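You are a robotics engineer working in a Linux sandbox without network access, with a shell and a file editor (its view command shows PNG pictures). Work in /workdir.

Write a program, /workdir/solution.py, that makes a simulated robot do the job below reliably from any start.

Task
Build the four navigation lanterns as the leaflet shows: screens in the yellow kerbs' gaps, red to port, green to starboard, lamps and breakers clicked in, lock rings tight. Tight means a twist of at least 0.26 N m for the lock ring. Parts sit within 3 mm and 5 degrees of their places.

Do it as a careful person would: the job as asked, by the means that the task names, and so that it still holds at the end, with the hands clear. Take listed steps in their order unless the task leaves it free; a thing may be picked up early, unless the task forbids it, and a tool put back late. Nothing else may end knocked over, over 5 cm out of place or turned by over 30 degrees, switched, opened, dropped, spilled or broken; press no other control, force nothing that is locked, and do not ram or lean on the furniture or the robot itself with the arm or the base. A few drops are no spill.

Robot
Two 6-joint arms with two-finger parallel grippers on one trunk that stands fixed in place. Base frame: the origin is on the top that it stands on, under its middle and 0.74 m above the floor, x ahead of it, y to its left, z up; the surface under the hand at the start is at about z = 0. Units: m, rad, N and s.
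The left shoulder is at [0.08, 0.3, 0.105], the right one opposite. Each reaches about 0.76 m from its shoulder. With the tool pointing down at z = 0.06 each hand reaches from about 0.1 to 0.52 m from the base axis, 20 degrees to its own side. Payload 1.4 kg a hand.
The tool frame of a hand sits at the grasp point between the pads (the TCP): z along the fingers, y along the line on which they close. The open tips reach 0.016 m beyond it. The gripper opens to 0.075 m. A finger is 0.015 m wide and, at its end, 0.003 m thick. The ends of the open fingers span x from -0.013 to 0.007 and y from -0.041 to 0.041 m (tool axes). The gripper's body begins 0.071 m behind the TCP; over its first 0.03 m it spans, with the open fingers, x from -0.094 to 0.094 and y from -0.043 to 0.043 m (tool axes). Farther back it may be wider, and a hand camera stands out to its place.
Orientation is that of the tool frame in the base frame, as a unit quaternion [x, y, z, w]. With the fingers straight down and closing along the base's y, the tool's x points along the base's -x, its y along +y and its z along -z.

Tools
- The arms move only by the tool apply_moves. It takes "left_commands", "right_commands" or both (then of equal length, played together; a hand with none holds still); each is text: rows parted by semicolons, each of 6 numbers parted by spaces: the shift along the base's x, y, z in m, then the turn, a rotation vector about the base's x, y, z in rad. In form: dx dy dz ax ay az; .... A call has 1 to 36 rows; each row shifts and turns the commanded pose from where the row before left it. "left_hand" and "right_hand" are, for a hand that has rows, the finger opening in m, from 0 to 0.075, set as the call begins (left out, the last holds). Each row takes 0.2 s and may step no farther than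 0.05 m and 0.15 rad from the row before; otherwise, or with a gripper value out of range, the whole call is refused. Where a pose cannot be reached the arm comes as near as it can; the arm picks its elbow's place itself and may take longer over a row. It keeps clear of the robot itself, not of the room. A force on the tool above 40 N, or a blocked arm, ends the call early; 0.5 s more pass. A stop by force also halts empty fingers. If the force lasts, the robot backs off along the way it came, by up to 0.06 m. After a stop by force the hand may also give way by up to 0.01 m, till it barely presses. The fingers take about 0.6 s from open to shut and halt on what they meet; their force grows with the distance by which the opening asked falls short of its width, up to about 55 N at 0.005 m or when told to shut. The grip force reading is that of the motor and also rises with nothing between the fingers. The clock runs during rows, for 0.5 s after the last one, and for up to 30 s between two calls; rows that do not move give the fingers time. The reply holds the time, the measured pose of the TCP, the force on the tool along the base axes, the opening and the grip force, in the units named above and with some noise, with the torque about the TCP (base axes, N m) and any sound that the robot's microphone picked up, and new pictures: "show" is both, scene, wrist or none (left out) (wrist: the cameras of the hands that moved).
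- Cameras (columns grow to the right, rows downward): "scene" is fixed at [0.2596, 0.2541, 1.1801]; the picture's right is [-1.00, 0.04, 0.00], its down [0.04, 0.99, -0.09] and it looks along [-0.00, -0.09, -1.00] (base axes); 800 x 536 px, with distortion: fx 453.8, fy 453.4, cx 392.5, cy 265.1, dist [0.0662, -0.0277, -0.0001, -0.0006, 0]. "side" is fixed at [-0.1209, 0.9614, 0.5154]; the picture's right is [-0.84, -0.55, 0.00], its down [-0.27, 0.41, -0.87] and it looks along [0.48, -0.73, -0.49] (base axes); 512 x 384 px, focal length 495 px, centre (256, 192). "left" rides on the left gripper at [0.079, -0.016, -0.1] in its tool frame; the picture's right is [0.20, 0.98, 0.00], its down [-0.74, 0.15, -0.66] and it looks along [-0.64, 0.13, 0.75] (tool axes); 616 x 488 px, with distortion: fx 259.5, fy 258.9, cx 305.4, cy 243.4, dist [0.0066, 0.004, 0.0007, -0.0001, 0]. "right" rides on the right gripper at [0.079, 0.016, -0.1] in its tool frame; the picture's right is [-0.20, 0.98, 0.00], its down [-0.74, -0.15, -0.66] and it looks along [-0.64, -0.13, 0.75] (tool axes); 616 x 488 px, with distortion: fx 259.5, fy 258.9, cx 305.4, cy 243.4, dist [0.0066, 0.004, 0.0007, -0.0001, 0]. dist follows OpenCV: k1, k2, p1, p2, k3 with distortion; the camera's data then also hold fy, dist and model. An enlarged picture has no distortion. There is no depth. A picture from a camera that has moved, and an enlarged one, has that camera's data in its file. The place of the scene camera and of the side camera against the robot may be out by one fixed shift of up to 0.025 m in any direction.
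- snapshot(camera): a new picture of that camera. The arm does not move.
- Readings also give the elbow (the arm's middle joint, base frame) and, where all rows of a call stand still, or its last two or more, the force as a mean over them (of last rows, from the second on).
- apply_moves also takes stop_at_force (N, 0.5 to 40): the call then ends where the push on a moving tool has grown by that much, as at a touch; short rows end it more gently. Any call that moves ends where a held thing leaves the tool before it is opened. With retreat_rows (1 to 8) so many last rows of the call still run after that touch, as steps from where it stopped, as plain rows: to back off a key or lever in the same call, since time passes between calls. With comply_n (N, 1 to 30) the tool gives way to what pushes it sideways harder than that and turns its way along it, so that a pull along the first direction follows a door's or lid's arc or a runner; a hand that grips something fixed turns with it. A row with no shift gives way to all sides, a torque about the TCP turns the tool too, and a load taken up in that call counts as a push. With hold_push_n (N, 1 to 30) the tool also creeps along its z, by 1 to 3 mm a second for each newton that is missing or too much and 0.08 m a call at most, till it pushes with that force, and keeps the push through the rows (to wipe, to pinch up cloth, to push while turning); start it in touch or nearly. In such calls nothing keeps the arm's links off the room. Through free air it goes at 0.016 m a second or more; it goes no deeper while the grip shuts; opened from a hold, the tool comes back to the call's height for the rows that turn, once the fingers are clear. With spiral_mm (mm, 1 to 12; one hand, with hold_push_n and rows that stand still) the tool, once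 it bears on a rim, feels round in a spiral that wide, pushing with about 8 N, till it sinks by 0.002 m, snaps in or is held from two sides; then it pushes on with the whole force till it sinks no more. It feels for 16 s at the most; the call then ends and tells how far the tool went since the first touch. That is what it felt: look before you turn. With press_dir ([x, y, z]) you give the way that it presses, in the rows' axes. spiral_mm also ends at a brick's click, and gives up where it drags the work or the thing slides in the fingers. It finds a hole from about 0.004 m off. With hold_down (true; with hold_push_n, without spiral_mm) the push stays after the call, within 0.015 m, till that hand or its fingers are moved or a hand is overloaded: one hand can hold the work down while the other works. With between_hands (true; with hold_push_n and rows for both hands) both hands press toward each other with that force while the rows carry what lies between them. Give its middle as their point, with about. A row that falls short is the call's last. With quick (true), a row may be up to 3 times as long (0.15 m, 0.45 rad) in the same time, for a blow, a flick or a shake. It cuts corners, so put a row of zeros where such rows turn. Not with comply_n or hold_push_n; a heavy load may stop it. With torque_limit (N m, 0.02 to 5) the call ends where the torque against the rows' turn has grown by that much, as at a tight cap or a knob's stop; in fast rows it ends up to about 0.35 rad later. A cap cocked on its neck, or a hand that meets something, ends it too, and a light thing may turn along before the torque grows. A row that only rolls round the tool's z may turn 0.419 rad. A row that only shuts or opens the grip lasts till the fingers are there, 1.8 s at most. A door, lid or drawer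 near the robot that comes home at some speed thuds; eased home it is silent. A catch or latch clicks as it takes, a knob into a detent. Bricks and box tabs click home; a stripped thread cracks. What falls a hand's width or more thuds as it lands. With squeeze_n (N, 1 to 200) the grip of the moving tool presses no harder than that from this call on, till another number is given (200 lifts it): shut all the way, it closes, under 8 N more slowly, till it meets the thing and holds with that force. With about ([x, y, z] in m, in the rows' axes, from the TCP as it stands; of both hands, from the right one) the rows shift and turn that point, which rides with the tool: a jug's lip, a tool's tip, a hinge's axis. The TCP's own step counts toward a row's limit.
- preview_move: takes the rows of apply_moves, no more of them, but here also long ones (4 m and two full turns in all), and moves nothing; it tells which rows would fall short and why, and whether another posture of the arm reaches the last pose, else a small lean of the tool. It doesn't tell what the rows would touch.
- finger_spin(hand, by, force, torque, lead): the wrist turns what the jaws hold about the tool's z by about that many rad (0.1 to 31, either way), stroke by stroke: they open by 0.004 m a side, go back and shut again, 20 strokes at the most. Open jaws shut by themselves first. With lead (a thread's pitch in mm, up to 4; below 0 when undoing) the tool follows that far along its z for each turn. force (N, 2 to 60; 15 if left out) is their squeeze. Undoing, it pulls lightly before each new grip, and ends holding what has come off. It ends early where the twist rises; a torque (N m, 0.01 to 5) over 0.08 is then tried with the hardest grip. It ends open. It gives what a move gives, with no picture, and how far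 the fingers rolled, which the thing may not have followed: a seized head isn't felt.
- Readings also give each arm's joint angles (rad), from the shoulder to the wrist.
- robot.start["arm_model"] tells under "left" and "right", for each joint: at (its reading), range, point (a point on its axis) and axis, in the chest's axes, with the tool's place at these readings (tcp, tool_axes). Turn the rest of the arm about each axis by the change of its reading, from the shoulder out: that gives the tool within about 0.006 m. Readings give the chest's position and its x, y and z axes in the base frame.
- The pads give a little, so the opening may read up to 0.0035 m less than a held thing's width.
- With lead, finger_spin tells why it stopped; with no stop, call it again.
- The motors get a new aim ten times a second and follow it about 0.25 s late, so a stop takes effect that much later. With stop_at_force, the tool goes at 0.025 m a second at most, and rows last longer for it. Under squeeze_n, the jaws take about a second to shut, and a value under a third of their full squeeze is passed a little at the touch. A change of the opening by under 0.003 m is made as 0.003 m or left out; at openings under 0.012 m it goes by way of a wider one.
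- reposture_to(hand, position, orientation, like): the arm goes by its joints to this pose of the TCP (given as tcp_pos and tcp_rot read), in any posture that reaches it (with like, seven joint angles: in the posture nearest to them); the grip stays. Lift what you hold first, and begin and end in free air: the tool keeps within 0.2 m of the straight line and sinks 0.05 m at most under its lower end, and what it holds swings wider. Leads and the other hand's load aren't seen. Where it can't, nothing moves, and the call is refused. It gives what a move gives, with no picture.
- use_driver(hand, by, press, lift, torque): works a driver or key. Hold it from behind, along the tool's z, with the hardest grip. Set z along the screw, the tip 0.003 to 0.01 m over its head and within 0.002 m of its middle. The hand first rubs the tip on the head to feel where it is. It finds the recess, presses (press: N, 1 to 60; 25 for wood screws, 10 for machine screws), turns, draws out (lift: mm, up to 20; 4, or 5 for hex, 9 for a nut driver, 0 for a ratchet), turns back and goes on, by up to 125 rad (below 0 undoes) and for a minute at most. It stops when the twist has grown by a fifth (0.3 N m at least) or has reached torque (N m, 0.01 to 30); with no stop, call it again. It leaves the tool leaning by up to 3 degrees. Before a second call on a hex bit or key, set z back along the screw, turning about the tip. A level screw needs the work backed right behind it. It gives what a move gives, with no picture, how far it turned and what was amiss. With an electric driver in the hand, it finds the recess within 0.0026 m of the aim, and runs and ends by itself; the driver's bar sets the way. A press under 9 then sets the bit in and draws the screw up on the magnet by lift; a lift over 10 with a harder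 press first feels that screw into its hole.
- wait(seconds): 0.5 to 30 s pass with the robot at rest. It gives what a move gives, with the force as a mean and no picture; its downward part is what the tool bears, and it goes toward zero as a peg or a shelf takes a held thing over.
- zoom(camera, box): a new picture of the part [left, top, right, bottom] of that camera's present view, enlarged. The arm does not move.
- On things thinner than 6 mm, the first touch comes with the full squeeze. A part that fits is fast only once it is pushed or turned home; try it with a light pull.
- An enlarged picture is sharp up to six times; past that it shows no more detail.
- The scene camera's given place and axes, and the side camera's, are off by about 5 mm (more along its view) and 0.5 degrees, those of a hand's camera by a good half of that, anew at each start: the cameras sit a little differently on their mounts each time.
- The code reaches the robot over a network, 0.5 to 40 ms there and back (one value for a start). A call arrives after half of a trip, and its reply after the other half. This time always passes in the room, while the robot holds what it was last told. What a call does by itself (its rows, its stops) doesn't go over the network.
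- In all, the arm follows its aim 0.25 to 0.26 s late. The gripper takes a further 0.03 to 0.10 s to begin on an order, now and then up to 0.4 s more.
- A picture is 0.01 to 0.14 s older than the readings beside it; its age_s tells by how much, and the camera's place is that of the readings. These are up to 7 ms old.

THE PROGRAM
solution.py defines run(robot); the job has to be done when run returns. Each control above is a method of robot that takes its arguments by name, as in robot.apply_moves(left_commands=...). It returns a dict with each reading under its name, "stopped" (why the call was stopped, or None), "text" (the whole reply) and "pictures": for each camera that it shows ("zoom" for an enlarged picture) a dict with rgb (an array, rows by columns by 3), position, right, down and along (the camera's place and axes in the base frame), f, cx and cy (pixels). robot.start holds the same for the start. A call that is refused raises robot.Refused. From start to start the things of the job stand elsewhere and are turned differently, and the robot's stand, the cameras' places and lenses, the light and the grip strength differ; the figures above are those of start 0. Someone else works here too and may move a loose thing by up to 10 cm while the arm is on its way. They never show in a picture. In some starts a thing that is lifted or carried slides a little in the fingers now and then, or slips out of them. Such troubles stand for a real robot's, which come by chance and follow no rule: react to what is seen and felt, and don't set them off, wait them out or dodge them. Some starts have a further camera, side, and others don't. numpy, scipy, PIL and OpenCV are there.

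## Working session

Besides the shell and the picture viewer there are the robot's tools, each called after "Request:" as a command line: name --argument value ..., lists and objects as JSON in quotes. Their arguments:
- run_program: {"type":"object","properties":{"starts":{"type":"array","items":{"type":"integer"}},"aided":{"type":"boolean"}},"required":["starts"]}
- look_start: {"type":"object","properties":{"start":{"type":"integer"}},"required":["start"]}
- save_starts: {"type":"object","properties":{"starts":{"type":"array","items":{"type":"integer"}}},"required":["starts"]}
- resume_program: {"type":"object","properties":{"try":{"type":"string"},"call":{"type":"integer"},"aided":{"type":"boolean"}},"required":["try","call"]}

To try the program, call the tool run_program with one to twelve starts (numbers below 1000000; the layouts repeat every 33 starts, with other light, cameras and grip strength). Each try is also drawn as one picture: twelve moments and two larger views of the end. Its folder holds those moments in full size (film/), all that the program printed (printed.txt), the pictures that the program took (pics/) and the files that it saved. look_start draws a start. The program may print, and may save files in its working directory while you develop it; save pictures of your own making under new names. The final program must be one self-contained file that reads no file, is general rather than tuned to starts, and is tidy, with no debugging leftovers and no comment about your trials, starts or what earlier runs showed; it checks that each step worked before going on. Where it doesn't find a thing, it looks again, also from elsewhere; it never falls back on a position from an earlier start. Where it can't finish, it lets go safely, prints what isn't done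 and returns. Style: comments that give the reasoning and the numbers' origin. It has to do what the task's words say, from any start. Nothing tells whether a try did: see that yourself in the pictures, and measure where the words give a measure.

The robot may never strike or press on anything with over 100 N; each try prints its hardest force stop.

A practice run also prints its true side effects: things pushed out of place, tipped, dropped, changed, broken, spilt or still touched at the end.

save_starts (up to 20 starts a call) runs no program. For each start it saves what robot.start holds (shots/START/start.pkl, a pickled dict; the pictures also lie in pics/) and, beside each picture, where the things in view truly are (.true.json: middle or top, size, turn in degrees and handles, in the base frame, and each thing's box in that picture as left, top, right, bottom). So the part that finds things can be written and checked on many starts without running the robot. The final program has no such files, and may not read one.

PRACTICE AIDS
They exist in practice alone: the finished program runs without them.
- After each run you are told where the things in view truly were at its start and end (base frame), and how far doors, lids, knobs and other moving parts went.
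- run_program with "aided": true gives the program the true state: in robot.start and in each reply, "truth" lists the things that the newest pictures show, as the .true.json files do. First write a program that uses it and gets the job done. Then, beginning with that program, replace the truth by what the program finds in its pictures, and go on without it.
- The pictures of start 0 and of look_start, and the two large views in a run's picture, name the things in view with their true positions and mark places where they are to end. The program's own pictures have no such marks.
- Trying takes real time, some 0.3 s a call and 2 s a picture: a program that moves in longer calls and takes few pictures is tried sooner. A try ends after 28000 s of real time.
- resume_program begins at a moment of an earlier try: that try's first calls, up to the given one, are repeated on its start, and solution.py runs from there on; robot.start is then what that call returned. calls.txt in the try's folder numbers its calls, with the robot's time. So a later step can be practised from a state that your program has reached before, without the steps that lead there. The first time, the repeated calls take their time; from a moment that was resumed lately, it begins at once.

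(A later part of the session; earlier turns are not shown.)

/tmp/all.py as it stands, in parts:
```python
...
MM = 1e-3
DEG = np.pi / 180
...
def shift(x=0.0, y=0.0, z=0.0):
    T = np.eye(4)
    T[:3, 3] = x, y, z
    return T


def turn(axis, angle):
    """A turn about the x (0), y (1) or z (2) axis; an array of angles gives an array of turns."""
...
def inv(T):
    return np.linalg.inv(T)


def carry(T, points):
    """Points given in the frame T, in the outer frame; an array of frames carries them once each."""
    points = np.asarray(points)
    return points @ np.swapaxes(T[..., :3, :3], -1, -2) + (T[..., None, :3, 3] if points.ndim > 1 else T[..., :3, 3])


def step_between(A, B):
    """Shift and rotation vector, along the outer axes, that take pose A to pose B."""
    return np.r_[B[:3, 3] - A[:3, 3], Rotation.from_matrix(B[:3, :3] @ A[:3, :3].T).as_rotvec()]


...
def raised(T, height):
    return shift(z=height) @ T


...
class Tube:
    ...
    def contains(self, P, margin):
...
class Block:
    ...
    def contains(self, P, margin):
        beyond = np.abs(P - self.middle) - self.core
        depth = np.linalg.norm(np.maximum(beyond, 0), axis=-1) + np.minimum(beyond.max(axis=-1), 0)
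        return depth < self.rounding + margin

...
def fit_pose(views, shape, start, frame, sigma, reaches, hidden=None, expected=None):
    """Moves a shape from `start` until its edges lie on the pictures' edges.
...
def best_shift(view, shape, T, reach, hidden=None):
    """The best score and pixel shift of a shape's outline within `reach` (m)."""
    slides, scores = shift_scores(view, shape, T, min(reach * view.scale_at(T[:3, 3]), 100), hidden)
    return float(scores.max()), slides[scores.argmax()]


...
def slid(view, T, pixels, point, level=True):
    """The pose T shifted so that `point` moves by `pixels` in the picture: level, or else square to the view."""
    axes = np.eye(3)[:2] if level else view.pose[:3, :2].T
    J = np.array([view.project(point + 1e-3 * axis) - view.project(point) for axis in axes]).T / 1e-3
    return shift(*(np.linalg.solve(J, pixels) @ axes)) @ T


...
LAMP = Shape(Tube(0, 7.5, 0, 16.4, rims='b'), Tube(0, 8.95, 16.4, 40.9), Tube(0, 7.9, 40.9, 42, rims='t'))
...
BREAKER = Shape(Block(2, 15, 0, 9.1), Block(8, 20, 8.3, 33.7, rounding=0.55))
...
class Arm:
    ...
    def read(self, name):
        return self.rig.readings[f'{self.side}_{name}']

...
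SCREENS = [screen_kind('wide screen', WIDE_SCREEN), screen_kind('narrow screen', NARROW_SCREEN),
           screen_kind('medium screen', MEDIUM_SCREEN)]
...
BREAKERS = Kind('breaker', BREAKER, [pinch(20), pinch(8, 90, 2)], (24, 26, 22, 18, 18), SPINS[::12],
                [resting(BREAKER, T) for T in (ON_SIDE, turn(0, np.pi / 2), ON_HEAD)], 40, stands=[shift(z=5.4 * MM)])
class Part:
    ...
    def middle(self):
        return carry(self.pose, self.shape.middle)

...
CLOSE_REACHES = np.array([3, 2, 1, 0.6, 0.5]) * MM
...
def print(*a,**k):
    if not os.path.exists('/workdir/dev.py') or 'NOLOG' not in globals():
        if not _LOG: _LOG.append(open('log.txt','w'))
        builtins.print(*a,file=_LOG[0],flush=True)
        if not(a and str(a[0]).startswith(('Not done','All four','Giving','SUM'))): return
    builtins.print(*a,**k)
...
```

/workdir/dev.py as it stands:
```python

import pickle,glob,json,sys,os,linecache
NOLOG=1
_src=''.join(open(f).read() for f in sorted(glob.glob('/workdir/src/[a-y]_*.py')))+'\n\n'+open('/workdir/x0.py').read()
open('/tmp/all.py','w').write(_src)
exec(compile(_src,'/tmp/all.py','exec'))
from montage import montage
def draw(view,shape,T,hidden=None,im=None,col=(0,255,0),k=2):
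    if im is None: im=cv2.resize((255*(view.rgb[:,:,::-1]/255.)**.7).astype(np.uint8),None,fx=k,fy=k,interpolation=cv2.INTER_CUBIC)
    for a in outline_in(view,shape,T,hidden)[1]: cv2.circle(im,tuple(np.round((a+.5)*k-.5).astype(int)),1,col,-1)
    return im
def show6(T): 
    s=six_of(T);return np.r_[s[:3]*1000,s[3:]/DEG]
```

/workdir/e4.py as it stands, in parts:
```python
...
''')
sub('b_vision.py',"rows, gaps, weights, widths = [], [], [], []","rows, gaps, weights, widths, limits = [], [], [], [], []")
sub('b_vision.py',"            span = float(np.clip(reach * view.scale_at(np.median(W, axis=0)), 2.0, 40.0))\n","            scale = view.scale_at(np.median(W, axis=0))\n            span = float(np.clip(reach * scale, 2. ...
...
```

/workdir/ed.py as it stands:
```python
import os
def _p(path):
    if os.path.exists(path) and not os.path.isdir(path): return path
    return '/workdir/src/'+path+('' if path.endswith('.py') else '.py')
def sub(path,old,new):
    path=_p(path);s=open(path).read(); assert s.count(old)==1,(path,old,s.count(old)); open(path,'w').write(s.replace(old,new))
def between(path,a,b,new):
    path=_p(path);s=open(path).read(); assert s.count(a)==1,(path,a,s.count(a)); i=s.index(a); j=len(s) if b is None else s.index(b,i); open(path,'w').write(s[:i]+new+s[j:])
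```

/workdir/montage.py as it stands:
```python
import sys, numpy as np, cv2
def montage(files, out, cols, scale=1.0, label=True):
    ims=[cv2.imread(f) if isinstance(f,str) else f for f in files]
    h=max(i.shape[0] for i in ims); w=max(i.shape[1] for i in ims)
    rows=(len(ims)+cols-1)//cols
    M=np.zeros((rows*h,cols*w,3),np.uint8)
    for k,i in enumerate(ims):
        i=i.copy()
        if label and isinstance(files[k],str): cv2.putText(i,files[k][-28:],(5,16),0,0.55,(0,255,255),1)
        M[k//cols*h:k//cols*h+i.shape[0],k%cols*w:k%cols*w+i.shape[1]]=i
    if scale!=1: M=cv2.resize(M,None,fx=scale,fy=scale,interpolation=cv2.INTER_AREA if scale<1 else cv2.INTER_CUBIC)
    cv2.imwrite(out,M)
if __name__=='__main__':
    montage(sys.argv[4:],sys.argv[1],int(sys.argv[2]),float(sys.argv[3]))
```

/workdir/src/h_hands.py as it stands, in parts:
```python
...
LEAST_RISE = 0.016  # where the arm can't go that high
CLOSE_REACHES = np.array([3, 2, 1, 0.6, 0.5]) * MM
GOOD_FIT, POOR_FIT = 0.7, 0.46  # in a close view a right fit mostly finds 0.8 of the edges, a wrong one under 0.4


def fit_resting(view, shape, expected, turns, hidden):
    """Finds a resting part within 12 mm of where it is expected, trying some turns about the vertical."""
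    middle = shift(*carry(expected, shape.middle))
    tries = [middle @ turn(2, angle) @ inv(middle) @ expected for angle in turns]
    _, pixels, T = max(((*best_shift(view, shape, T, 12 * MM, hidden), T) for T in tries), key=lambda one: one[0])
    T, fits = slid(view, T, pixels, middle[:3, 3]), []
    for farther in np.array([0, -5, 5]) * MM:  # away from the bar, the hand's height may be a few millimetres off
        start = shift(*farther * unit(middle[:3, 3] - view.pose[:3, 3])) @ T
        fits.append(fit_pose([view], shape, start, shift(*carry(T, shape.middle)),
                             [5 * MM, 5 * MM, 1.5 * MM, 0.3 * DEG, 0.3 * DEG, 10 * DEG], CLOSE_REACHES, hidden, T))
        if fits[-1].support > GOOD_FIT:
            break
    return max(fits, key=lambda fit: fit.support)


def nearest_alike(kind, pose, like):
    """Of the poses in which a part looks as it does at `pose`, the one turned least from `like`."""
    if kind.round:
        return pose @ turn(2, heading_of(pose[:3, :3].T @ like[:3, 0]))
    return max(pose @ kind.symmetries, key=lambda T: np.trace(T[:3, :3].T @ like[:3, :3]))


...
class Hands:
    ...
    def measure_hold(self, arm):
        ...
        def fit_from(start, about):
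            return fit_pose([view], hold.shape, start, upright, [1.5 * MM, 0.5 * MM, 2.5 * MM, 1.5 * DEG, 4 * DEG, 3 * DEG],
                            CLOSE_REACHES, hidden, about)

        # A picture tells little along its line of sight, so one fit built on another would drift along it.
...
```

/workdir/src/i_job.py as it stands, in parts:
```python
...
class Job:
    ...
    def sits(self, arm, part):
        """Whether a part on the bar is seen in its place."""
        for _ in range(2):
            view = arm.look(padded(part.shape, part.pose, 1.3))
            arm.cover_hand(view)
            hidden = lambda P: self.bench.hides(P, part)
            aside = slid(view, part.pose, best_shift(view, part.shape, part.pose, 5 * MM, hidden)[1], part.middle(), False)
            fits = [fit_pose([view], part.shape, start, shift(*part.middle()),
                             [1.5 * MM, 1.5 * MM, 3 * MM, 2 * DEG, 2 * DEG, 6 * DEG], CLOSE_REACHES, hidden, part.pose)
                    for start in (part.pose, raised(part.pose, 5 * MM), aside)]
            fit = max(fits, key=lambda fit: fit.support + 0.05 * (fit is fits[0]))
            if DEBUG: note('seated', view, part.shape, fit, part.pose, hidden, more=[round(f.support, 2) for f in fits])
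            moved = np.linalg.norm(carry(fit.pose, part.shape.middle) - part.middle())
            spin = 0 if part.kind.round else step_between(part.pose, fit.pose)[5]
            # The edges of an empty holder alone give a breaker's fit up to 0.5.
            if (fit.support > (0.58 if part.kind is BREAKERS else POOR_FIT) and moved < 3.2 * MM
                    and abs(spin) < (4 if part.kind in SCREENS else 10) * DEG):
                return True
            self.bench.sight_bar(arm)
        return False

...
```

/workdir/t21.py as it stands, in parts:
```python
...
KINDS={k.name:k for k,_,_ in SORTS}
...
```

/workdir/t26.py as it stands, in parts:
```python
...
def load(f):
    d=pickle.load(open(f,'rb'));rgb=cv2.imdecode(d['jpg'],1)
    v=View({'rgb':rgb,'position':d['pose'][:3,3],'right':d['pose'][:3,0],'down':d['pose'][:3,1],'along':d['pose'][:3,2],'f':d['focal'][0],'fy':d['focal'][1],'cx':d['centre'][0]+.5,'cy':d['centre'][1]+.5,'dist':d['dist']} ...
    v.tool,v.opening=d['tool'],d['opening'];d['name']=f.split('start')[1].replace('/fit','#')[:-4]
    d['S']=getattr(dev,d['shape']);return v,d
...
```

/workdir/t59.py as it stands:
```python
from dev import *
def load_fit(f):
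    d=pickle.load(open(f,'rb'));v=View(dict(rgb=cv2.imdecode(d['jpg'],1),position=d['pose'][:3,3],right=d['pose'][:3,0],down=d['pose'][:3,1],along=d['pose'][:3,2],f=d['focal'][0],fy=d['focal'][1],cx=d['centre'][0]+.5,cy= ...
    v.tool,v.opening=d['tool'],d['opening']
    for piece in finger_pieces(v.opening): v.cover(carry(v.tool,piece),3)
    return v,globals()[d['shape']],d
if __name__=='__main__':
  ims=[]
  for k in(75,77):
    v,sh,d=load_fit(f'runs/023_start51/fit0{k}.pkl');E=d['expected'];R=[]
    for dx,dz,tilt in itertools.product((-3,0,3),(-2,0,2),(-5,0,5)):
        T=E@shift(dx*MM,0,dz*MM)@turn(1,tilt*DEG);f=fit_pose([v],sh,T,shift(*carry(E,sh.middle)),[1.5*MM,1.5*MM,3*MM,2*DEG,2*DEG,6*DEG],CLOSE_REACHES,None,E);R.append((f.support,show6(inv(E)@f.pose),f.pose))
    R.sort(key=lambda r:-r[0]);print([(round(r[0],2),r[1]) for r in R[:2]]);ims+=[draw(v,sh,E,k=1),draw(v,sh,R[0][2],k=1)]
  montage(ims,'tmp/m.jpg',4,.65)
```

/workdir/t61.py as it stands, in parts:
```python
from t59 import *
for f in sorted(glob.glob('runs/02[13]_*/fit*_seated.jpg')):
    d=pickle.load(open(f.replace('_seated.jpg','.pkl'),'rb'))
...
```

```bash
cd /workdir && grep -n -A46 "== starboard wide screen" runs/023_start52/log.txt | cut -c1-150 | head -80; grep -n -A60 "== port wide screen" runs/021_start104/log.txt | grep -E "hold|seated|in seat|locate|grip" | cut -c1-150 | head -60
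```

```text
206:== starboard wide screen t=947 cpu=161
207-   black wide screen 0.90 [ 182.6 -180.4   18.0] [('R', 0, 0, 34, 0.0, 7.4, 329, -289)]
208-   locate #91 c497 0.87 228 [-0.4  0.1 -1.1 -0.0 -0.1  2.1] 
209-   at grip [ 0.7  0.5  1.1 -0.2  0.1  0.0]
210-   gripped 32.8 of 33.7 14.5
211-   hold #92 c504 0.82 187 [-0.8  0.1 -0.5  0.1  0.1  0.3] 
212-   sight #93 c506 0.84 279 [ 0.4 -1.2 -0.0 -0.0 -0.1 -0.1] 
213-   over [ 0.0  0.2 -0.1 -0.1 -0.0  0.1]
214-   down 0.4 [-0.5 -0.3  5.1 -0.1  0.0 -0.1]
215-   feel 0 [ 0.9 -1.3 -0.1 -0.4 -0.3  0.0]
216-   feel 2 [ 1.4 -1.6 -0.2 -0.5 -0.4  0.0]
217-   feel 4 [ 1.8 -1.7 -0.1 -0.6 -0.5 -0.1]
218-   feel 6 [ 1.4 -2.2 -0.1 -0.6 -0.5 -0.5]
219-   hold #94 c520 0.84 186 [-0.0 -0.0  0.0  0.1 -0.1  0.0] 
220-   sight #95 c522 0.83 274 [-0.1 -0.0 -0.3 -0.0  0.0  0.1] 
221-   over [ 0.6 -0.8 -0.0  0.2 -0.0 -0.1]
222-   down 0.4 [-0.2  0.3  0.8 -0.1  0.0  0.0]
223-   down -3.0 [-0.2  0.2  0.2 -0.1 -0.2  0.0]
224-   sight #96 c532 0.81 229 [ 0.3  1.0 -0.3  0.2  0.0  0.1] 
225-   hold #97 c533 0.67 172 [ 0.7 -0.2 -0.8  0.1 -0.0 -6.1] 
226-   in seat [-0.1 -0.2  1.0 -0.2 -0.2  6.1]
227-   seated #98 c537 0.82 211 [-1.4 -0.9  1.6 -0.4 -0.3  6.3] [0.82, 0.82]
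228-   sight #99 c538 0.78 366 [-1.1 -0.1  0.6 -0.1 -0.1 -0.1] 
229-   seated #100 c539 0.77 214 [-0.3 -0.2  0.5 -0.1 -0.2  4.1] [0.77, 0.79]
230-   sight #101 c540 0.78 369 [-0.1  0.0  0.2 -0.0 -0.1  0.0] 
231-   at grip [-0.4 -0.2  0.6  0.1  0.3 -0.1]
232-   gripped 32.8 of 32.8 15.2
233-   hold #102 c546 0.8 183 [ 0.1 -0.1 -0.1  0.4  0.4  0.2] 
234-   sight #103 c548 0.82 266 [ 0.9 -0.9 -0.3 -0.1  0.0 -0.1] 
235-   over [ 0.4  0.6 -0.4  0.2 -0.1 -0.1]
236-   down 0.4 [-0.3  0.2  5.0  0.1 -0.2  0.1]
237-   feel 0 [ 1.7 -0.5 -0.1 -0.2 -0.3  0.3]
238-   feel 2 [ 1.2 -1.0 -0.1 -0.3 -0.2  0.3]
239-   feel 4 [ 0.6 -0.3  0.0 -0.4 -0.1 -0.3]
240-   feel 6 [ 0.4 -0.9  0.0 -0.2 -0.3 -0.1]
241-   hold #104 c562 0.79 183 [ 0.0 -0.0 -0.0 -0.1 -0.1  0.0] 
242-   sight #105 c564 0.84 271 [-0.2  0.2  0.2  0.0  0.1 -0.0] 
243-   over [ 0.1 -0.4  0.5 -0.0 -0.1  0.0]
244-   down 0.4 [-0.1 -0.4  4.7 -0.0 -0.1 -0.1]
245-   feel 0 [-0.4  0.2 -4.5 -0.1  0.2  0.0]
246-   down -3.0 [ 0.3 -0.0 -0.0  0.1  0.0 -0.3]
247-   sight #106 c575 0.81 227 [ 0.6  0.4 -0.3  0.1  0.1  0.1] 
248-   hold #107 c576 0.71 170 [ 0.6 -0.1 -0.6  0.0  0.2 -6.0] 
249-   in seat [-0.2 -0.8  0.8 -0.1 -0.0  5.7]
250-   seated #108 c580 0.81 211 [-1.0 -1.9  1.0 -0.3 -0.3  6.3] [0.81, 0.54]
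251-   sight #109 c581 0.78 355 [-0.7 -0.4 -0.1 -0.1 -0.1 -0.1] 
252-   seated #110 c582 0.84 213 [-0.4 -1.4  1.0 -0.1 -0.2  6.3] [0.84, 0.56]
--
281:== starboard wide screen t=1171 cpu=165
282-   black wide screen 1.00 [165.3  45.6  18.0] [('R', 0, 0, 34, 0.0, 8.2, 329, -289)]
283-   locate #123 c641 0.85 229 [ 1.2 -1.5 -1.1 -0.3 -0.3  0.1] 
284-   at grip [ 0.6 -0.1  0.9  0.1 -0.1  0.0]
285-   gripped 33.0 of 33.7 14.3
286-   hold #124 c649 0.81 186 [-1.0  0.0 -0.3  0.2  0.1 -0.6] 
287-   sight #125 c651 0.84 278 [ 0.4 -1.2 -0.2 -0.1 -0.1 -0.1] 
288-   over [-0.1  1.1  0.0  0.3  0.1  0.2]
289-   down 0.4 [-0.4 -0.6  5.3 -0.2  0.6  0.3]
290-   feel 0 [-0.2 -0.1 -4.6  0.2  0.6  0.6]
291-   down -3.0 [0.3 0.2 0.5 0.1 0.2 0.3]
292-   sight #126 c662 0.86 224 [ 0.2  0.8 -0.4  0.1 -0.0  0.1] 
293-   hold #127 c663 0.67 172 [ 0.6 -0.2 -0.7  0.0 -0.0 -5.2] 
294-   in seat [ 0.1 -1.2  1.1  0.1  0.3  5.4]
295-   seated #128 c667 0.83 211 [-0.9 -2.8  1.4 -0.2 -0.3  6.5] [0.83, 0.6]
296-   sight #129 c668 0.78 367 [-0.8 -1.0  0.3 -0.1 -0.0 -0.1] 
297-   seated #130 c669 0.88 214 [ 0.2 -0.5 -0.0 -0.1 -0.2  0.6] [0.88, 0.52]
298-== port lens t=1214 cpu=166
299-   red lens 0.84 [  79.9 -158.8   25.0] [('R', 8, 8, 42, 0.0, 8.4, 330, -19)]
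300-   locate #131 c673 0.89 314 [ 0.2 -1.8 -1.1 -0.0 -0.4 -0.1] 
301-   at grip [ 0.6  0.7  0.1  0.1 -0.1 -0.1]
302-   gripped 41.3 of 42.0 16.8
303-   hold #132 c681 0.87 279 [-0.4  0.1 -0.8  0.1  0.2 -0.1] 
304-   sight #133 c683 0.87 308 [ 1.7 -1.3  0.1  0.0 -0.0 -0.1] 
305-   over [-0.4 -0.3 -2.3 -0.1  0.2  0.2]
306-   down 31.0 [ 0.4 -0.3 36.1  0.2 -0.3 -0.3]
307-   feel 0 [-0.0 -0.4 -2.7 -0.1  0.0 -0.3]
308-   down 0.4 [ 0.6 -0.2  4.9  0.4 -0.3 -0.3]
309-   feel 0 [ 0.2 -0.2 -4.7 -0.2  0.3 -0.3]
310-   down -3.0 [ 0.6  0.8  0.4  0.3 -0.3 -0.3]
311-   sight #134 c694 0.82 232 [-0.8  0.7 -0.7 -0.1  0.1  0.0] 
312-   hold #135 c695 0.72 288 [ 1.0  0.2 -0.9  0.6 -2.5 -0.0] 
139-   locate #63 c317 0.96 227 [-1.0 -1.2  0.5  0.3 -0.0  1.0] 
140-   at grip [ 0.1 -0.3  1.0  0.1 -0.1 -0.3]
141-   gripped 32.7 of 33.7 13.1
142-   hold #64 c324 0.9 192 [ 0.1  0.3 -0.6 -0.2  0.1 -0.4] 
149-   hold #67 c338 0.74 178 [ 0.1  0.0 -0.3  1.6  0.0  3.9] 
150-   in seat [ 0.2  0.7  0.6 -0.3 -0.5 -4.2]
151-   seated #68 c342 0.78 213 [-1.1  0.9  0.5  0.2 -0.4 -6.7] [0.78, 0.56]
153-   seated #70 c344 0.78 214 [-0.2  1.3  0.7  0.1 -0.3 -6.5] [0.78, 0.59]
155-   at grip [ 0.3  0.2 -0.1  0.2  0.2  0.1]
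156-   gripped 33.0 of 32.7 13.6
157-   hold #72 c352 0.94 193 [-0.2  0.1 -0.7 -0.2  0.2 -0.1] 
164-   hold #75 c366 0.92 177 [-0.1  0.0  0.1 -0.0 -0.2  0.1] 
165-   in seat [-0.5 -1.2  0.6 -0.3 -0.5 -0.3]
166-   seated #76 c370 0.89 213 [-1.2 -0.4  0.9  0.2 -0.3 -6.9] [0.89, 0.62]
168-   seated #78 c372 0.88 213 [-1.1 -0.1  0.8  0.2 -0.4 -6.8] [0.88, 0.63]
170-   at grip [ 0.4 -0.2  0.7 -0.0 -0.0 -0.2]
171-   gripped 33.0 of 33.0 14.7
172-   hold #80 c380 0.96 191 [-1.7 -0.0  0.1  0.4  0.4  0.5] 
178-   hold #83 c393 0.75 175 [ 0.2  0.2 -0.1  1.6 -0.3  3.2] 
179-   in seat [-0.0  0.3  0.6 -0.5  0.1 -3.8]
180-   seated #84 c397 0.8 214 [-0.7  0.9  1.0  0.2 -0.4 -7.0] [0.8, 0.59]
182-   seated #86 c399 0.79 214 [-0.5  1.1  0.7  0.2 -0.4 -6.9] [0.79, 0.55]
184-   at grip [-1.0  0.1  0.1  0.2  0.2 -0.1]
185-   gripped 33.0 of 33.0 16.4
186-   hold #88 c407 0.96 188 [-1.6 -0.1 -1.7 -0.2  0.2  0.3] 
192-   hold #91 c420 0.84 173 [ 0.2  0.4 -0.2  3.0 -0.1  6.1] 
193-   in seat [-0.6 -0.8  0.7 -0.6 -0.2 -7.1]
194-   seated #92 c424 0.85 213 [-1.0 -0.4  0.7  0.2 -0.3 -6.8] [0.85, 0.62]
196-   seated #94 c426 0.82 214 [-0.7  0.0  0.6  0.1 -0.4 -6.8] [0.82, 0.62]
281-   locate #131 c587 0.97 207 [-3.4 -1.3 -0.8  0.2 -0.0  3.2] 
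282-   at grip [-0.1  0.0  0.2 -0.3  0.0 -0.4]
283-   gripped 33.0 of 33.7 9.6
284-   hold #132 c595 0.92 181 [ 0.2  0.6  0.1  0.1 -0.0 -0.1] 
287-   locate #133 c606 0.95 193 [ 2.9 -0.4 -0.5 -0.1 -0.1  0.1] 
288-   at grip [-0.2  0.5  0.5  0.1 -0.1 -0.1]
289-   gripped 33.0 of 33.7 11.3
290-   hold #134 c614 0.95 153 [-0.7 -0.3 -0.5 -0.8 -0.2 -0.7] 
296-   hold #137 c627 0.98 150 [-0.0 -0.0  0.0  0.0  0.0 -0.0] 
297-   in seat [-0.5  0.6  0.3  0.0 -0.2 -0.1]
298-   seated #138 c631 0.97 188 [-0.4  0.9  0.3 -0.1 -0.3 -0.0] [0.97, 0.69]
301-   locate #139 c634 0.95 320 [-0.1 -0.4  0.2 -0.1 -0.4 -0.0] 
302-   at grip [ 0.2  0.2 -1.0  0.2  0.4 -0.2]
303-   gripped 41.4 of 42.0 17.1
304-   hold #140 c641 0.97 276 [ 0.6 -0.2 -0.5 -0.0  0.0  0.1] 
314-   hold #142 c659 0.97 276 [-0.0  0.0  0.0  0.0 -0.1 -0.0] 
321-   hold #145 c673 0.97 276 [ 0.0  0.0 -0.0 -0.0 -0.0  0.0] 
322-   in seat [ 2.1  0.4  0.8 -0.3 -0.1  0.0]
323-   seated #146 c677 0.94 319 [ 1.7  0.1  0.8  0.2 -0.6 -0.0] [0.66, 0.94]
326-   locate #147 c680 0.94 320 [-1.0 -1.4  0.8 -0.1 -0.4  0.0] 
327-   at grip [-0.9  0.5 -1.7 -0.1  0.2 -0.0]
328-   gripped 41.1 of 42.0 17.1
329-   hold #148 c687 0.97 273 [ 0.9 -0.2 -0.4  0.2 -0.1 -0.0] 
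337-   hold #151 c701 0.89 274 [ 0.9  0.3 -0.6 -0.4  0.9  0.4] 
338-   in seat [-0.2  0.4  1.1  0.5  0.9 -0.0]
339-   seated #152 c705 0.84 320 [-0.3 -0.0  1.8  0.2  1.4 -0.0] [0.62, 0.84]
```

```bash
cd /workdir && python - <<'EOF'
from montage import montage
import glob
f=[glob.glob(f'runs/023_start52/fit{k:03d}_*.jpg') for k in range(94,112)]
f=[x[0] for x in f if x and ('hold' in x[0] or 'seated' in x[0])][:8];print(f)
montage(f,'tmp/m.jpg',4,.7)
EOF
```

```text
['runs/023_start52/fit094_hold.jpg', 'runs/023_start52/fit097_hold.jpg', 'runs/023_start52/fit098_seated.jpg', 'runs/023_start52/fit100_seated.jpg', 'runs/023_start52/fit102_hold.jpg', 'runs/023_start52/fit104_hold.jpg', 'runs/023_start52/fit107_hold.jpg', 'runs/023_start52/fit108_seated.jpg']
```

View /workdir/tmp/m.jpg

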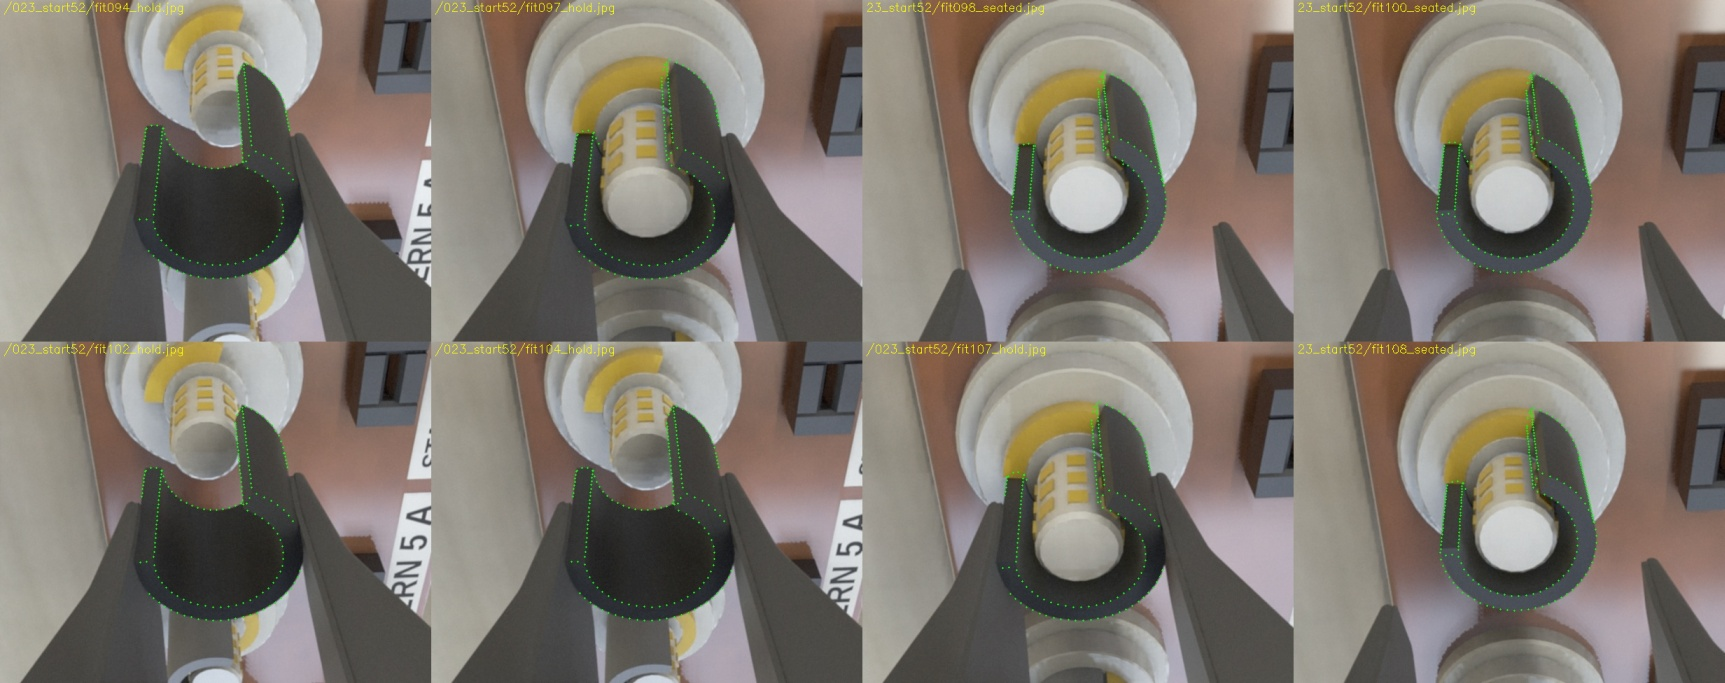

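```bash
cd /workdir && cat > t62.py <<'EOF'
from t59 import *
for f in ['021_start102/fit101','021_start102/fit113','021_start104/fit068','021_start104/fit076','021_start104/fit078','021_start104/fit092','021_start104/fit110','023_start52/fit098','023_start52/fit100','023_start52/fit110','023_start52/fit116','023_start52/fit128','023_start52/fit130','021_start107/fit081','023_start54/fit078']:
    v,sh,d=load_fit('runs/'+f+'.pkl');E=d['expected'];m=carry(E,sh.middle);ax=shift(*E[:3,3]);out=[]
    lamp=shift(*E[:2,3],.026);hid=lambda P:LAMP.contains(carry(inv(lamp),P),0)
    for a in range(-8,9,2):
        S=ax@turn(2,a*DEG)@inv(ax)@E
        A=slid(v,S,best_shift(v,sh,S,5*MM,hid)[1],m,False)
        F=max([fit_pose([v],sh,T,shift(*m),[1.5*MM,1.5*MM,3*MM,2*DEG,2*DEG,.05*DEG],CLOSE_REACHES,hid,S) for T in(S,A)],key=lambda x:x.support)
        out.append(round(F.support,2))
    print(f,out)
EOF
time python t62.py; python - <<'EOF'
from montage import montage
montage(['runs/021_start104/fit076_seated.jpg','runs/023_start52/fit130_seated.jpg','runs/023_start52/fit128_seated.jpg'],'tmp/m.jpg',3,1)
EOF
```

```text
021_start102/fit101 [0.79, 0.76, 0.77, 0.75, 0.93, 0.82, 0.83, 0.88, 0.74]
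021_start102/fit113 [0.81, 0.73, 0.73, 0.74, 0.93, 0.84, 0.82, 0.88, 0.81]
021_start104/fit068 [0.75, 0.76, 0.77, 0.7, 0.79, 0.69, 0.67, 0.71, 0.69]
021_start104/fit076 [0.85, 0.85, 0.82, 0.81, 0.89, 0.72, 0.71, 0.73, 0.72]
021_start104/fit078 [0.81, 0.86, 0.79, 0.78, 0.91, 0.72, 0.71, 0.73, 0.73]
021_start104/fit092 [0.81, 0.83, 0.82, 0.77, 0.86, 0.73, 0.71, 0.73, 0.72]
021_start104/fit110 [0.76, 0.82, 0.79, 0.73, 0.86, 0.71, 0.69, 0.71, 0.73]
023_start52/fit098 [0.73, 0.72, 0.71, 0.71, 0.86, 0.82, 0.81, 0.83, 0.78]
023_start52/fit100 [0.72, 0.69, 0.71, 0.69, 0.85, 0.79, 0.78, 0.8, 0.77]
023_start52/fit110 [0.71, 0.7, 0.71, 0.72, 0.87, 0.8, 0.79, 0.82, 0.78]
023_start52/fit116 [0.7, 0.72, 0.72, 0.74, 0.89, 0.79, 0.79, 0.83, 0.82]
023_start52/fit128 [0.7, 0.67, 0.69, 0.7, 0.85, 0.79, 0.79, 0.82, 0.79]
023_start52/fit130 [0.71, 0.66, 0.68, 0.7, 0.86, 0.8, 0.8, 0.82, 0.79]
021_start107/fit081 [0.79, 0.82, 0.82, 0.77, 0.91, 0.72, 0.75, 0.76, 0.77]
023_start54/fit078 [0.84, 0.81, 0.79, 0.85, 0.95, 0.88, 0.79, 0.81, 0.81]
real	0m4.800s
user	0m4.881s
sys	0m0.104s
```

View /workdir/tmp/m.jpg

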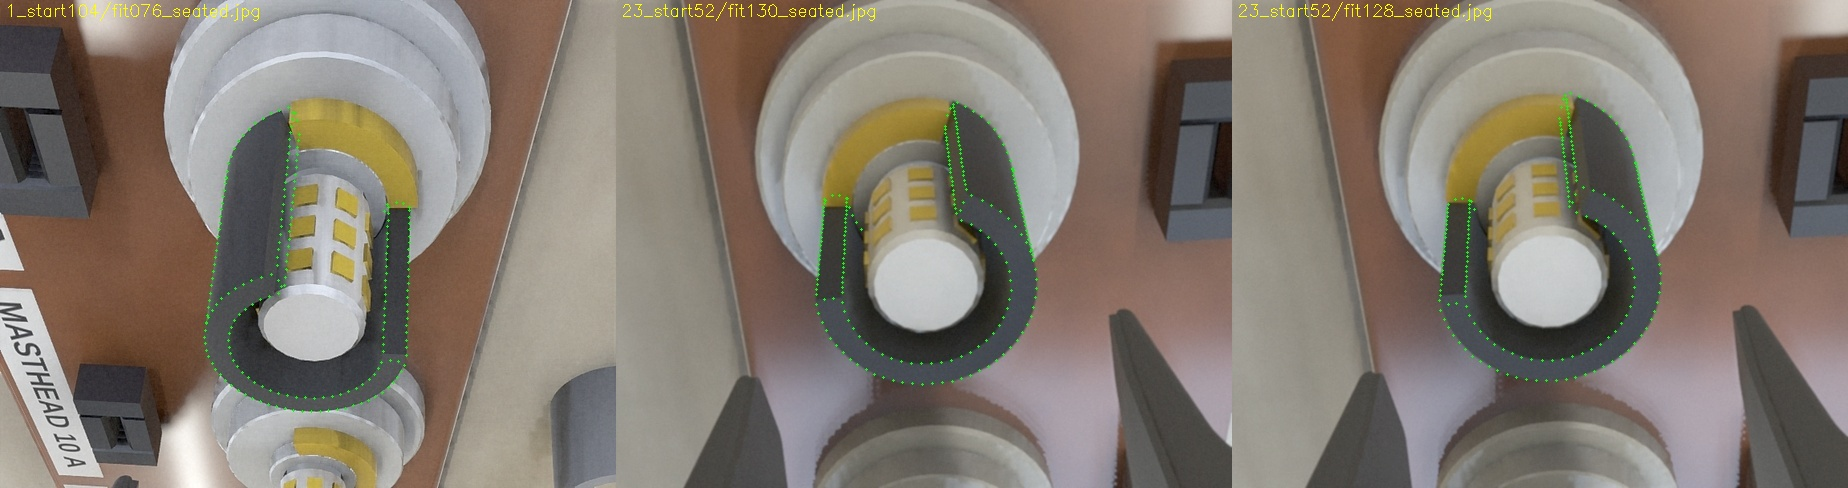

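```bash
cd /workdir && cat > e2.py <<'EOF'
from ed import *
sub('h_hands',"CLOSE_REACHES = np.array([3, 2, 1, 0.6, 0.5]) * MM\nGOOD_FIT, POOR_FIT = 0.7, 0.46  # in a close view a right fit mostly finds 0.8 of the edges, a wrong one under 0.4\n","")
s=open('src/h_hands.py').read();i=s.index('def fit_resting');j=s.index('def nearest_alike');old=s[i:j]
open('src/h_hands.py','w').write(s[:i]+s[j:])
open('src/b_vision.py','a').write('''

CLOSE_REACHES = np.array([3, 2, 1, 0.6, 0.5]) * MM
GOOD_FIT, POOR_FIT = 0.7, 0.46  # in a close view a right fit mostly finds 0.8 of the edges, a wrong one under 0.4


def fit_closely(view, shape, start, frame, sigma, hidden, expected):
    """Fits a part in a close view. A far search may take a strong edge for a weak one, so a short one is made too."""
    return max((fit_pose([view], shape, start, frame, sigma, reaches, hidden, expected)
                for reaches in (CLOSE_REACHES, CLOSE_REACHES[2:])), key=lambda fit: fit.support)


'''+old.rstrip()+'\n')
sub('b_vision',"""        fits.append(fit_pose([view], shape, start, shift(*carry(T, shape.middle)),
                             [5 * MM, 5 * MM, 1.5 * MM, 0.3 * DEG, 0.3 * DEG, 10 * DEG], CLOSE_REACHES, hidden, T))
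""","""        fits.append(fit_closely(view, shape, start, shift(*carry(T, shape.middle)),
                                [5 * MM, 5 * MM, 1.5 * MM, 0.3 * DEG, 0.3 * DEG, 10 * DEG], hidden, T))
""")
sub('h_hands',"""            return fit_pose([view], hold.shape, start, upright, [1.5 * MM, 0.5 * MM, 2.5 * MM, 1.5 * DEG, 4 * DEG, 3 * DEG],
                            CLOSE_REACHES, hidden, about)
""","""            return fit_closely(view, hold.shape, start, upright,
                               [1.5 * MM, 0.5 * MM, 2.5 * MM, 1.5 * DEG, 4 * DEG, 3 * DEG], hidden, about)
""")
sub('i_job',"""            fits = [fit_pose([view], part.shape, start, shift(*part.middle()),
                             [1.5 * MM, 1.5 * MM, 3 * MM, 2 * DEG, 2 * DEG, 6 * DEG], CLOSE_REACHES, hidden, part.pose)
""","""            fits = [fit_closely(view, part.shape, start, shift(*part.middle()),
                                [1.5 * MM, 1.5 * MM, 3 * MM, 2 * DEG, 2 * DEG, 6 * DEG], hidden, part.pose)
""")
sub('i_job',"""            if (fit.support > (0.58 if part.kind is BREAKERS else POOR_FIT) and moved < 3.2 * MM
                    and abs(spin) < (4 if part.kind in SCREENS else 10) * DEG):
                return True
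""","""            farthest, most_spin = (2.7, 4) if part.kind in SCREENS else (3.2, 10)  # the others' seats leave no play
            if (fit.support > (0.58 if part.kind is BREAKERS else POOR_FIT) and moved < farthest * MM
                    and abs(spin) < most_spin * DEG):
                return True
""")
EOF
PYTHONPATH=. python e2.py && cat > t63.py <<'EOF'
from t59 import *
R=[]
for f in sorted(glob.glob('runs/02[13]_*/fit*_seated.jpg')):
    v,sh,d=load_fit(f.replace('_seated.jpg','.pkl'));E=d['expected'];m=carry(E,sh.middle)
    if d['shape']=='RING': continue
    lamp=shift(*E[:2,3],.026);hid=(lambda P:LAMP.contains(carry(inv(lamp),P),0)) if 'SCREEN' in d['shape'] else None
    A=slid(v,E,best_shift(v,sh,E,5*MM,hid)[1],m,False)
    F=[fit_closely(v,sh,T,shift(*m),[1.5*MM,1.5*MM,3*MM,2*DEG,2*DEG,6*DEG],hid,E) for T in(E,raised(E,5*MM),A)]
    x=max(F,key=lambda x:x.support+.05*(x is F[0]));mv=np.linalg.norm(carry(x.pose,sh.middle)-m)/MM;sp=step_between(E,x.pose)[5]/DEG
    old=np.linalg.norm(carry(d['fit'],sh.middle)-m)/MM;osp=step_between(E,d['fit'])[5]/DEG
    scr='SCREEN' in d['shape'];ok=mv<(2.7 if scr else 3.2) and abs(sp)<(4 if scr else 10) and x.support>(.58 if sh is BREAKER else .46);ook=old<3.2 and abs(osp)<(4 if scr else 10)
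    R.append((ok,ook))
    if not ok: print(f[5:-11],d['shape'][:6],round(x.support,2),round(mv,1),round(sp,1),'old',round(old,1),round(osp,1),ook)
print(len(R),np.sum(R,0))
EOF
time python t63.py
```

```text
021_start102/fit101 WIDE_S 0.89 1.7 5.1 old 1.7 5.2 False
021_start102/fit113 WIDE_S 0.9 2.0 5.5 old 2.0 5.5 False
021_start102/fit115 WIDE_S 0.9 1.2 5.5 old 1.2 5.5 False
021_start104/fit068 WIDE_S 0.78 1.4 -6.6 old 1.5 -6.7 False
021_start104/fit076 WIDE_S 0.88 1.5 -6.9 old 1.5 -6.9 False
021_start104/fit078 WIDE_S 0.88 1.4 -6.7 old 1.4 -6.8 False
021_start104/fit100 WIDE_S 0.85 1.7 -6.5 old 1.7 -6.6 False
021_start104/fit102 WIDE_S 0.83 1.4 -6.4 old 1.4 -6.5 False
021_start107/fit071 WIDE_S 0.93 3.2 -0.0 old 3.2 -8.7 False
021_start107/fit089 NARROW 0.99 2.9 -0.4 old 2.0 4.0 False
021_start80/fit192 BREAKE 0.41 0.4 -0.3 old 0.4 -0.3 True
021_start83/fit077 NARROW 0.97 3.6 0.5 old 1.6 -6.4 False
021_start83/fit079 NARROW 0.97 3.3 0.5 old 4.0 -0.4 False
021_start83/fit085 NARROW 0.97 3.1 -0.0 old 3.2 0.0 False
021_start83/fit087 NARROW 0.97 3.1 -0.1 old 1.8 -9.8 False
021_start85/fit252 NARROW 0.96 3.3 -0.1 old 2.5 4.6 False
023_start42/fit090 NARROW 0.99 3.7 0.2 old 2.8 4.5 False
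023_start42/fit092 NARROW 1.0 3.7 0.0 old 2.6 4.1 False
023_start42/fit116 LENS 0.9 3.3 0.0 old 3.3 0.0 False
023_start47/fit090 MEDIUM 0.91 2.9 -0.1 old 2.9 -0.1 True
023_start47/fit202 BREAKE 0.4 1.0 -0.0 old 1.0 -0.0 True
023_start48/fit069 NARROW 0.98 5.3 -0.7 old 1.4 -2.0 True
023_start48/fit071 NARROW 0.98 5.0 -0.6 old 3.7 -4.8 False
023_start52/fit098 WIDE_S 0.83 2.3 6.3 old 2.2 6.3 False
023_start52/fit116 WIDE_S 0.83 2.2 4.9 old 2.2 4.9 False
023_start52/fit128 WIDE_S 0.83 3.3 6.5 old 3.3 6.5 False
023_start54/fit086 NARROW 0.98 3.3 -0.0 old 3.1 4.2 False
023_start54/fit088 NARROW 0.98 2.9 -0.2 old 2.5 4.4 False
421 [393 371]
real	0m30.485s
user	0m29.167s
sys	0m1.375s
```

```bash
cd /workdir && sed -i 's/for reaches in (CLOSE_REACHES, CLOSE_REACHES\[2:\]))/for reaches in (CLOSE_REACHES, [0.5 * MM] * 3))/' src/b_vision.py && time python t63.py
```

```text
021_start102/fit101 WIDE_S 0.89 1.6 5.0 old 1.7 5.2 False
021_start102/fit113 WIDE_S 0.9 2.0 5.5 old 2.0 5.5 False
021_start102/fit115 WIDE_S 0.9 1.2 5.5 old 1.2 5.5 False
021_start104/fit068 WIDE_S 0.78 1.4 -6.6 old 1.5 -6.7 False
021_start104/fit076 WIDE_S 0.88 1.5 -6.9 old 1.5 -6.9 False
021_start104/fit078 WIDE_S 0.88 1.4 -6.7 old 1.4 -6.8 False
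021_start104/fit092 WIDE_S 0.84 1.2 -6.8 old 1.2 -6.8 False
021_start104/fit100 WIDE_S 0.85 1.7 -6.5 old 1.7 -6.6 False
021_start104/fit102 WIDE_S 0.83 1.4 -6.4 old 1.4 -6.5 False
021_start107/fit071 WIDE_S 0.93 3.2 -0.0 old 3.2 -8.7 False
021_start107/fit089 NARROW 0.98 2.9 -0.4 old 2.0 4.0 False
021_start80/fit192 BREAKE 0.41 0.4 -0.3 old 0.4 -0.3 True
021_start83/fit077 NARROW 0.97 3.6 0.4 old 1.6 -6.4 False
021_start83/fit079 NARROW 0.97 3.3 0.5 old 4.0 -0.4 False
021_start83/fit085 NARROW 0.97 3.1 -0.0 old 3.2 0.0 False
021_start83/fit087 NARROW 0.97 3.1 -0.2 old 1.8 -9.8 False
021_start85/fit252 NARROW 0.95 3.3 -0.1 old 2.5 4.6 False
023_start42/fit090 NARROW 0.99 3.7 0.2 old 2.8 4.5 False
023_start42/fit092 NARROW 1.0 3.7 0.0 old 2.6 4.1 False
023_start42/fit116 LENS 0.9 3.3 -0.0 old 3.3 0.0 False
023_start47/fit090 MEDIUM 0.91 2.9 -0.1 old 2.9 -0.1 True
023_start47/fit202 BREAKE 0.4 1.0 0.0 old 1.0 -0.0 True
023_start48/fit069 NARROW 0.98 5.3 -0.7 old 1.4 -2.0 True
023_start48/fit071 NARROW 0.98 5.0 -0.6 old 3.7 -4.8 False
023_start52/fit098 WIDE_S 0.83 2.3 6.3 old 2.2 6.3 False
023_start52/fit128 WIDE_S 0.83 3.3 6.5 old 3.3 6.5 False
023_start54/fit086 NARROW 0.98 3.3 -0.0 old 3.1 4.2 False
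023_start54/fit088 NARROW 0.98 2.9 -0.2 old 2.5 4.4 False
421 [393 371]
real	0m32.875s
user	0m30.713s
sys	0m1.416s
```

```bash
cd /workdir && sed -i 's/x.support+.05\*(x is F\[0\])/x.support-.05*(x is F[1])/' t63.py && sed -i 's/key=lambda fit: fit.support + 0.05 \* (fit is fits\[0\]))/key=lambda fit: fit.support - 0.05 * (fit is fits[1]))/' src/i_job.py && grep -n "fits\[1\]" src/i_job.py && time python t63.py
```

```text
220:            fit = max(fits, key=lambda fit: fit.support - 0.05 * (fit is fits[1]))
021_start104/fit102 WIDE_S 0.83 1.4 -6.4 old 1.4 -6.5 False
021_start107/fit071 WIDE_S 0.93 3.2 -0.0 old 3.2 -8.7 False
021_start107/fit089 NARROW 0.98 2.9 -0.4 old 2.0 4.0 False
021_start80/fit192 BREAKE 0.41 0.4 -0.3 old 0.4 -0.3 True
021_start83/fit077 NARROW 0.97 3.6 0.4 old 1.6 -6.4 False
021_start83/fit079 NARROW 0.97 3.3 0.5 old 4.0 -0.4 False
021_start83/fit085 NARROW 0.97 3.1 -0.0 old 3.2 0.0 False
021_start83/fit087 NARROW 0.97 3.1 -0.2 old 1.8 -9.8 False
021_start85/fit252 NARROW 0.95 3.3 -0.1 old 2.5 4.6 False
023_start42/fit090 NARROW 0.99 3.7 0.2 old 2.8 4.5 False
023_start42/fit092 NARROW 1.0 3.7 0.0 old 2.6 4.1 False
023_start42/fit116 LENS 0.9 3.3 -0.0 old 3.3 0.0 False
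023_start47/fit090 MEDIUM 0.91 2.9 -0.1 old 2.9 -0.1 True
023_start47/fit202 BREAKE 0.41 1.1 0.0 old 1.0 -0.0 True
023_start48/fit069 NARROW 0.98 5.3 -0.7 old 1.4 -2.0 True
023_start48/fit071 NARROW 0.98 5.0 -0.6 old 3.7 -4.8 False
023_start54/fit086 NARROW 0.98 3.3 -0.0 old 3.1 4.2 False
023_start54/fit088 NARROW 0.98 2.9 -0.2 old 2.5 4.4 False
421 [403 371]
real	0m31.900s
user	0m30.373s
sys	0m1.267s
```

```bash
cd /workdir && cat t21.py | head -40; cat > t64.py <<'EOF'
from t51 import *
rows=[]
for run in sorted(glob.glob('runs/01[6-9]_*')+glob.glob('runs/02[13]_*')):
    if not os.path.exists(run+'/state.pkl'): continue
    s=int(run.split('start')[-1]);st=pickle.load(open(run+'/state.pkl','rb'))
    for k,c,T,sc,_ in st['parts']:
        p=Part(KINDS[k],c,T,sc);z=T[2,2]
        usual=abs(z)<.5 if k=='lamp' else z>.9
        rows.append((k if k!='lens' else c+' lens',sc,usual,run[5:],p.middle()))
for k in sorted({r[0] for r in rows}):
    S=np.array([r[1] for r in rows if r[0]==k and r[2]]);print(k,len(S),np.round(np.percentile(S,[1,5,25,50])*100),(S<.62).sum(),(S<.66).sum())
for r in rows:
    if not r[2]: print(r[0],round(r[1],2),r[3],r[4]/MM)
print(len({r[3] for r in rows}))
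EOF
python t64.py
```

```text
from t17 import *
from common import load_true
KINDS={k.name:k for k,_,_ in SORTS}
def state_job(s):
    run=f'/workdir/runs/013_start{s}'
    if 12<=s<=23 and s!=21:
        job,st=setup(run,s);b=job.bench;S=job.survey;S.leaflet=st['leaflet']
        b.parts=[Part(KINDS[k],c,T,sc) for k,c,T,sc,_ in st['parts']]
        solid=lambda m:cv2.morphologyEx(m.view(np.uint8),cv2.MORPH_OPEN,np.ones((3,3))).view(bool)
        b.clutter=[Clutter(b.bar,solid(st['wooden']),.018)];b.unseen=Clutter(b.bar,~st['seen'],.055)
        if s in(14,15):
            for t in load_true(s):
                if not any(np.linalg.norm(p.middle()-t['centre'])<.03 for p in b.parts): b.parts.append(true_part(t))
    else:
        class R: start=pickle.load(open(f'/workdir/shots/{s}/start.pkl','rb'))
        job=Job(R);b=job.bench;S=job.survey;b.bar=pickle.load(open('/workdir/bars.pkl','rb'))[s];b.bar[2,3]=0
        v=View(R.start['pictures']['scene']);S.cover_known(v)
        S.leaflet=find_leaflet(v,colour_maps(v,S.area_in(v,(IN_USE[0],BOARD[1],*IN_USE[2:]))&(v.covered==0))['clear'],b.bar)
        b.parts=[true_part(t) for t in load_true(s)];g=level_grid(b.bar,*IN_USE,CELL);b.unseen=Clutter(b.bar,np.zeros(g.shape[:2],bool),.055)
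        br=[p for p in b.parts if p.kind is BREAKERS]
        if len(br)==2:
            m=(br[0].middle()+br[1].middle())/2;u=unit(br[0].middle()-br[1].middle());d=g-m
            b.clutter=[Clutter(b.bar,(abs(d@u)<.08)&(abs(d@np.cross(UP,u))<.016),.018)]
    b.fixtures=[Prism(b.bar@shift(WALL_X+.5),.5,1.5,0,-1,2),*(Prism(b.bar@shift(y=k*(SIDE_Y+.5)),1.5,.5,0,-1,2) for k in(-1,1)),Prism(S.leaflet@shift(.1),.104,LEAFLET.y+5*MM,0,-.01,LEAFLET.top+.01)]
    for a in job.arms:
        a.reading=a.aim=forward(a.parked);a.may_swing=lambda g:True
        def swing(goals,a=a,opening=None,**k):
            a.reading=a.aim=forward(goals[-1])
            if opening is not None: a.opening=opening
        a.swing=swing
    return job
def true_part(t):
    n=t['name'];c=t['centre'];T=shift(c[0],c[1])@turn(2,t['yaw']*DEG)
    for key,k,col in(('wide',SCREENS[0],'black'),('narrow',SCREENS[1],'blue'),('medium',SCREENS[2],'grey'),('red l',LENSES,'red'),('green',LENSES,'green'),('clear',LENSES,'clear'),('ring',RINGS,'black'),('lamp',LAMPS,'white'),('three',BREAKERS,'purple'),('ten',BREAKERS,'red'),('five',BREAKERS,'orange')):
        if key in n: return Part(k,col,T@turn(2,np.pi*(k is LAMPS))@(k.stands+k.rests)[0])
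def simulate(s):
    job=state_job(s);b=job.bench;H=job.hands;out=[];t0=time.process_time()
    for seat in job.seats:
        goal=Place(b.bar@seat.on_bar,seat.rise,True);R={p:H.route(p,goal) for p in b.loose(seat.kind,seat.colour)}
        if not R: continue
breaker 96 [71.0 79.0 83.0 85.0] 0 0
clear lens 47 [88.0 95.0 96.0 97.0] 0 0
green lens 24 [70.0 76.0 92.0 95.0] 0 0
lamp 94 [57.0 62.0 73.0 78.0] 5 11
lock ring 96 [86.0 90.0 92.0 93.0] 0 0
medium screen 24 [85.0 85.0 88.0 90.0] 0 0
narrow screen 24 [66.0 77.0 83.0 86.0] 0 1
red lens 24 [81.0 84.0 87.0 89.0] 0 0
wide screen 47 [81.0 84.0 88.0 90.0] 0 0
lamp 0.52 021_start85 [146.2 318.3  21.0]
lamp 0.59 023_start48 [  2.9 173.4  21.0]
clear lens 0.48 023_start53 [624.7  10.5  22.2]
wide screen 0.56 023_start59 [ 187.8 -231.3   11.6]
24
```

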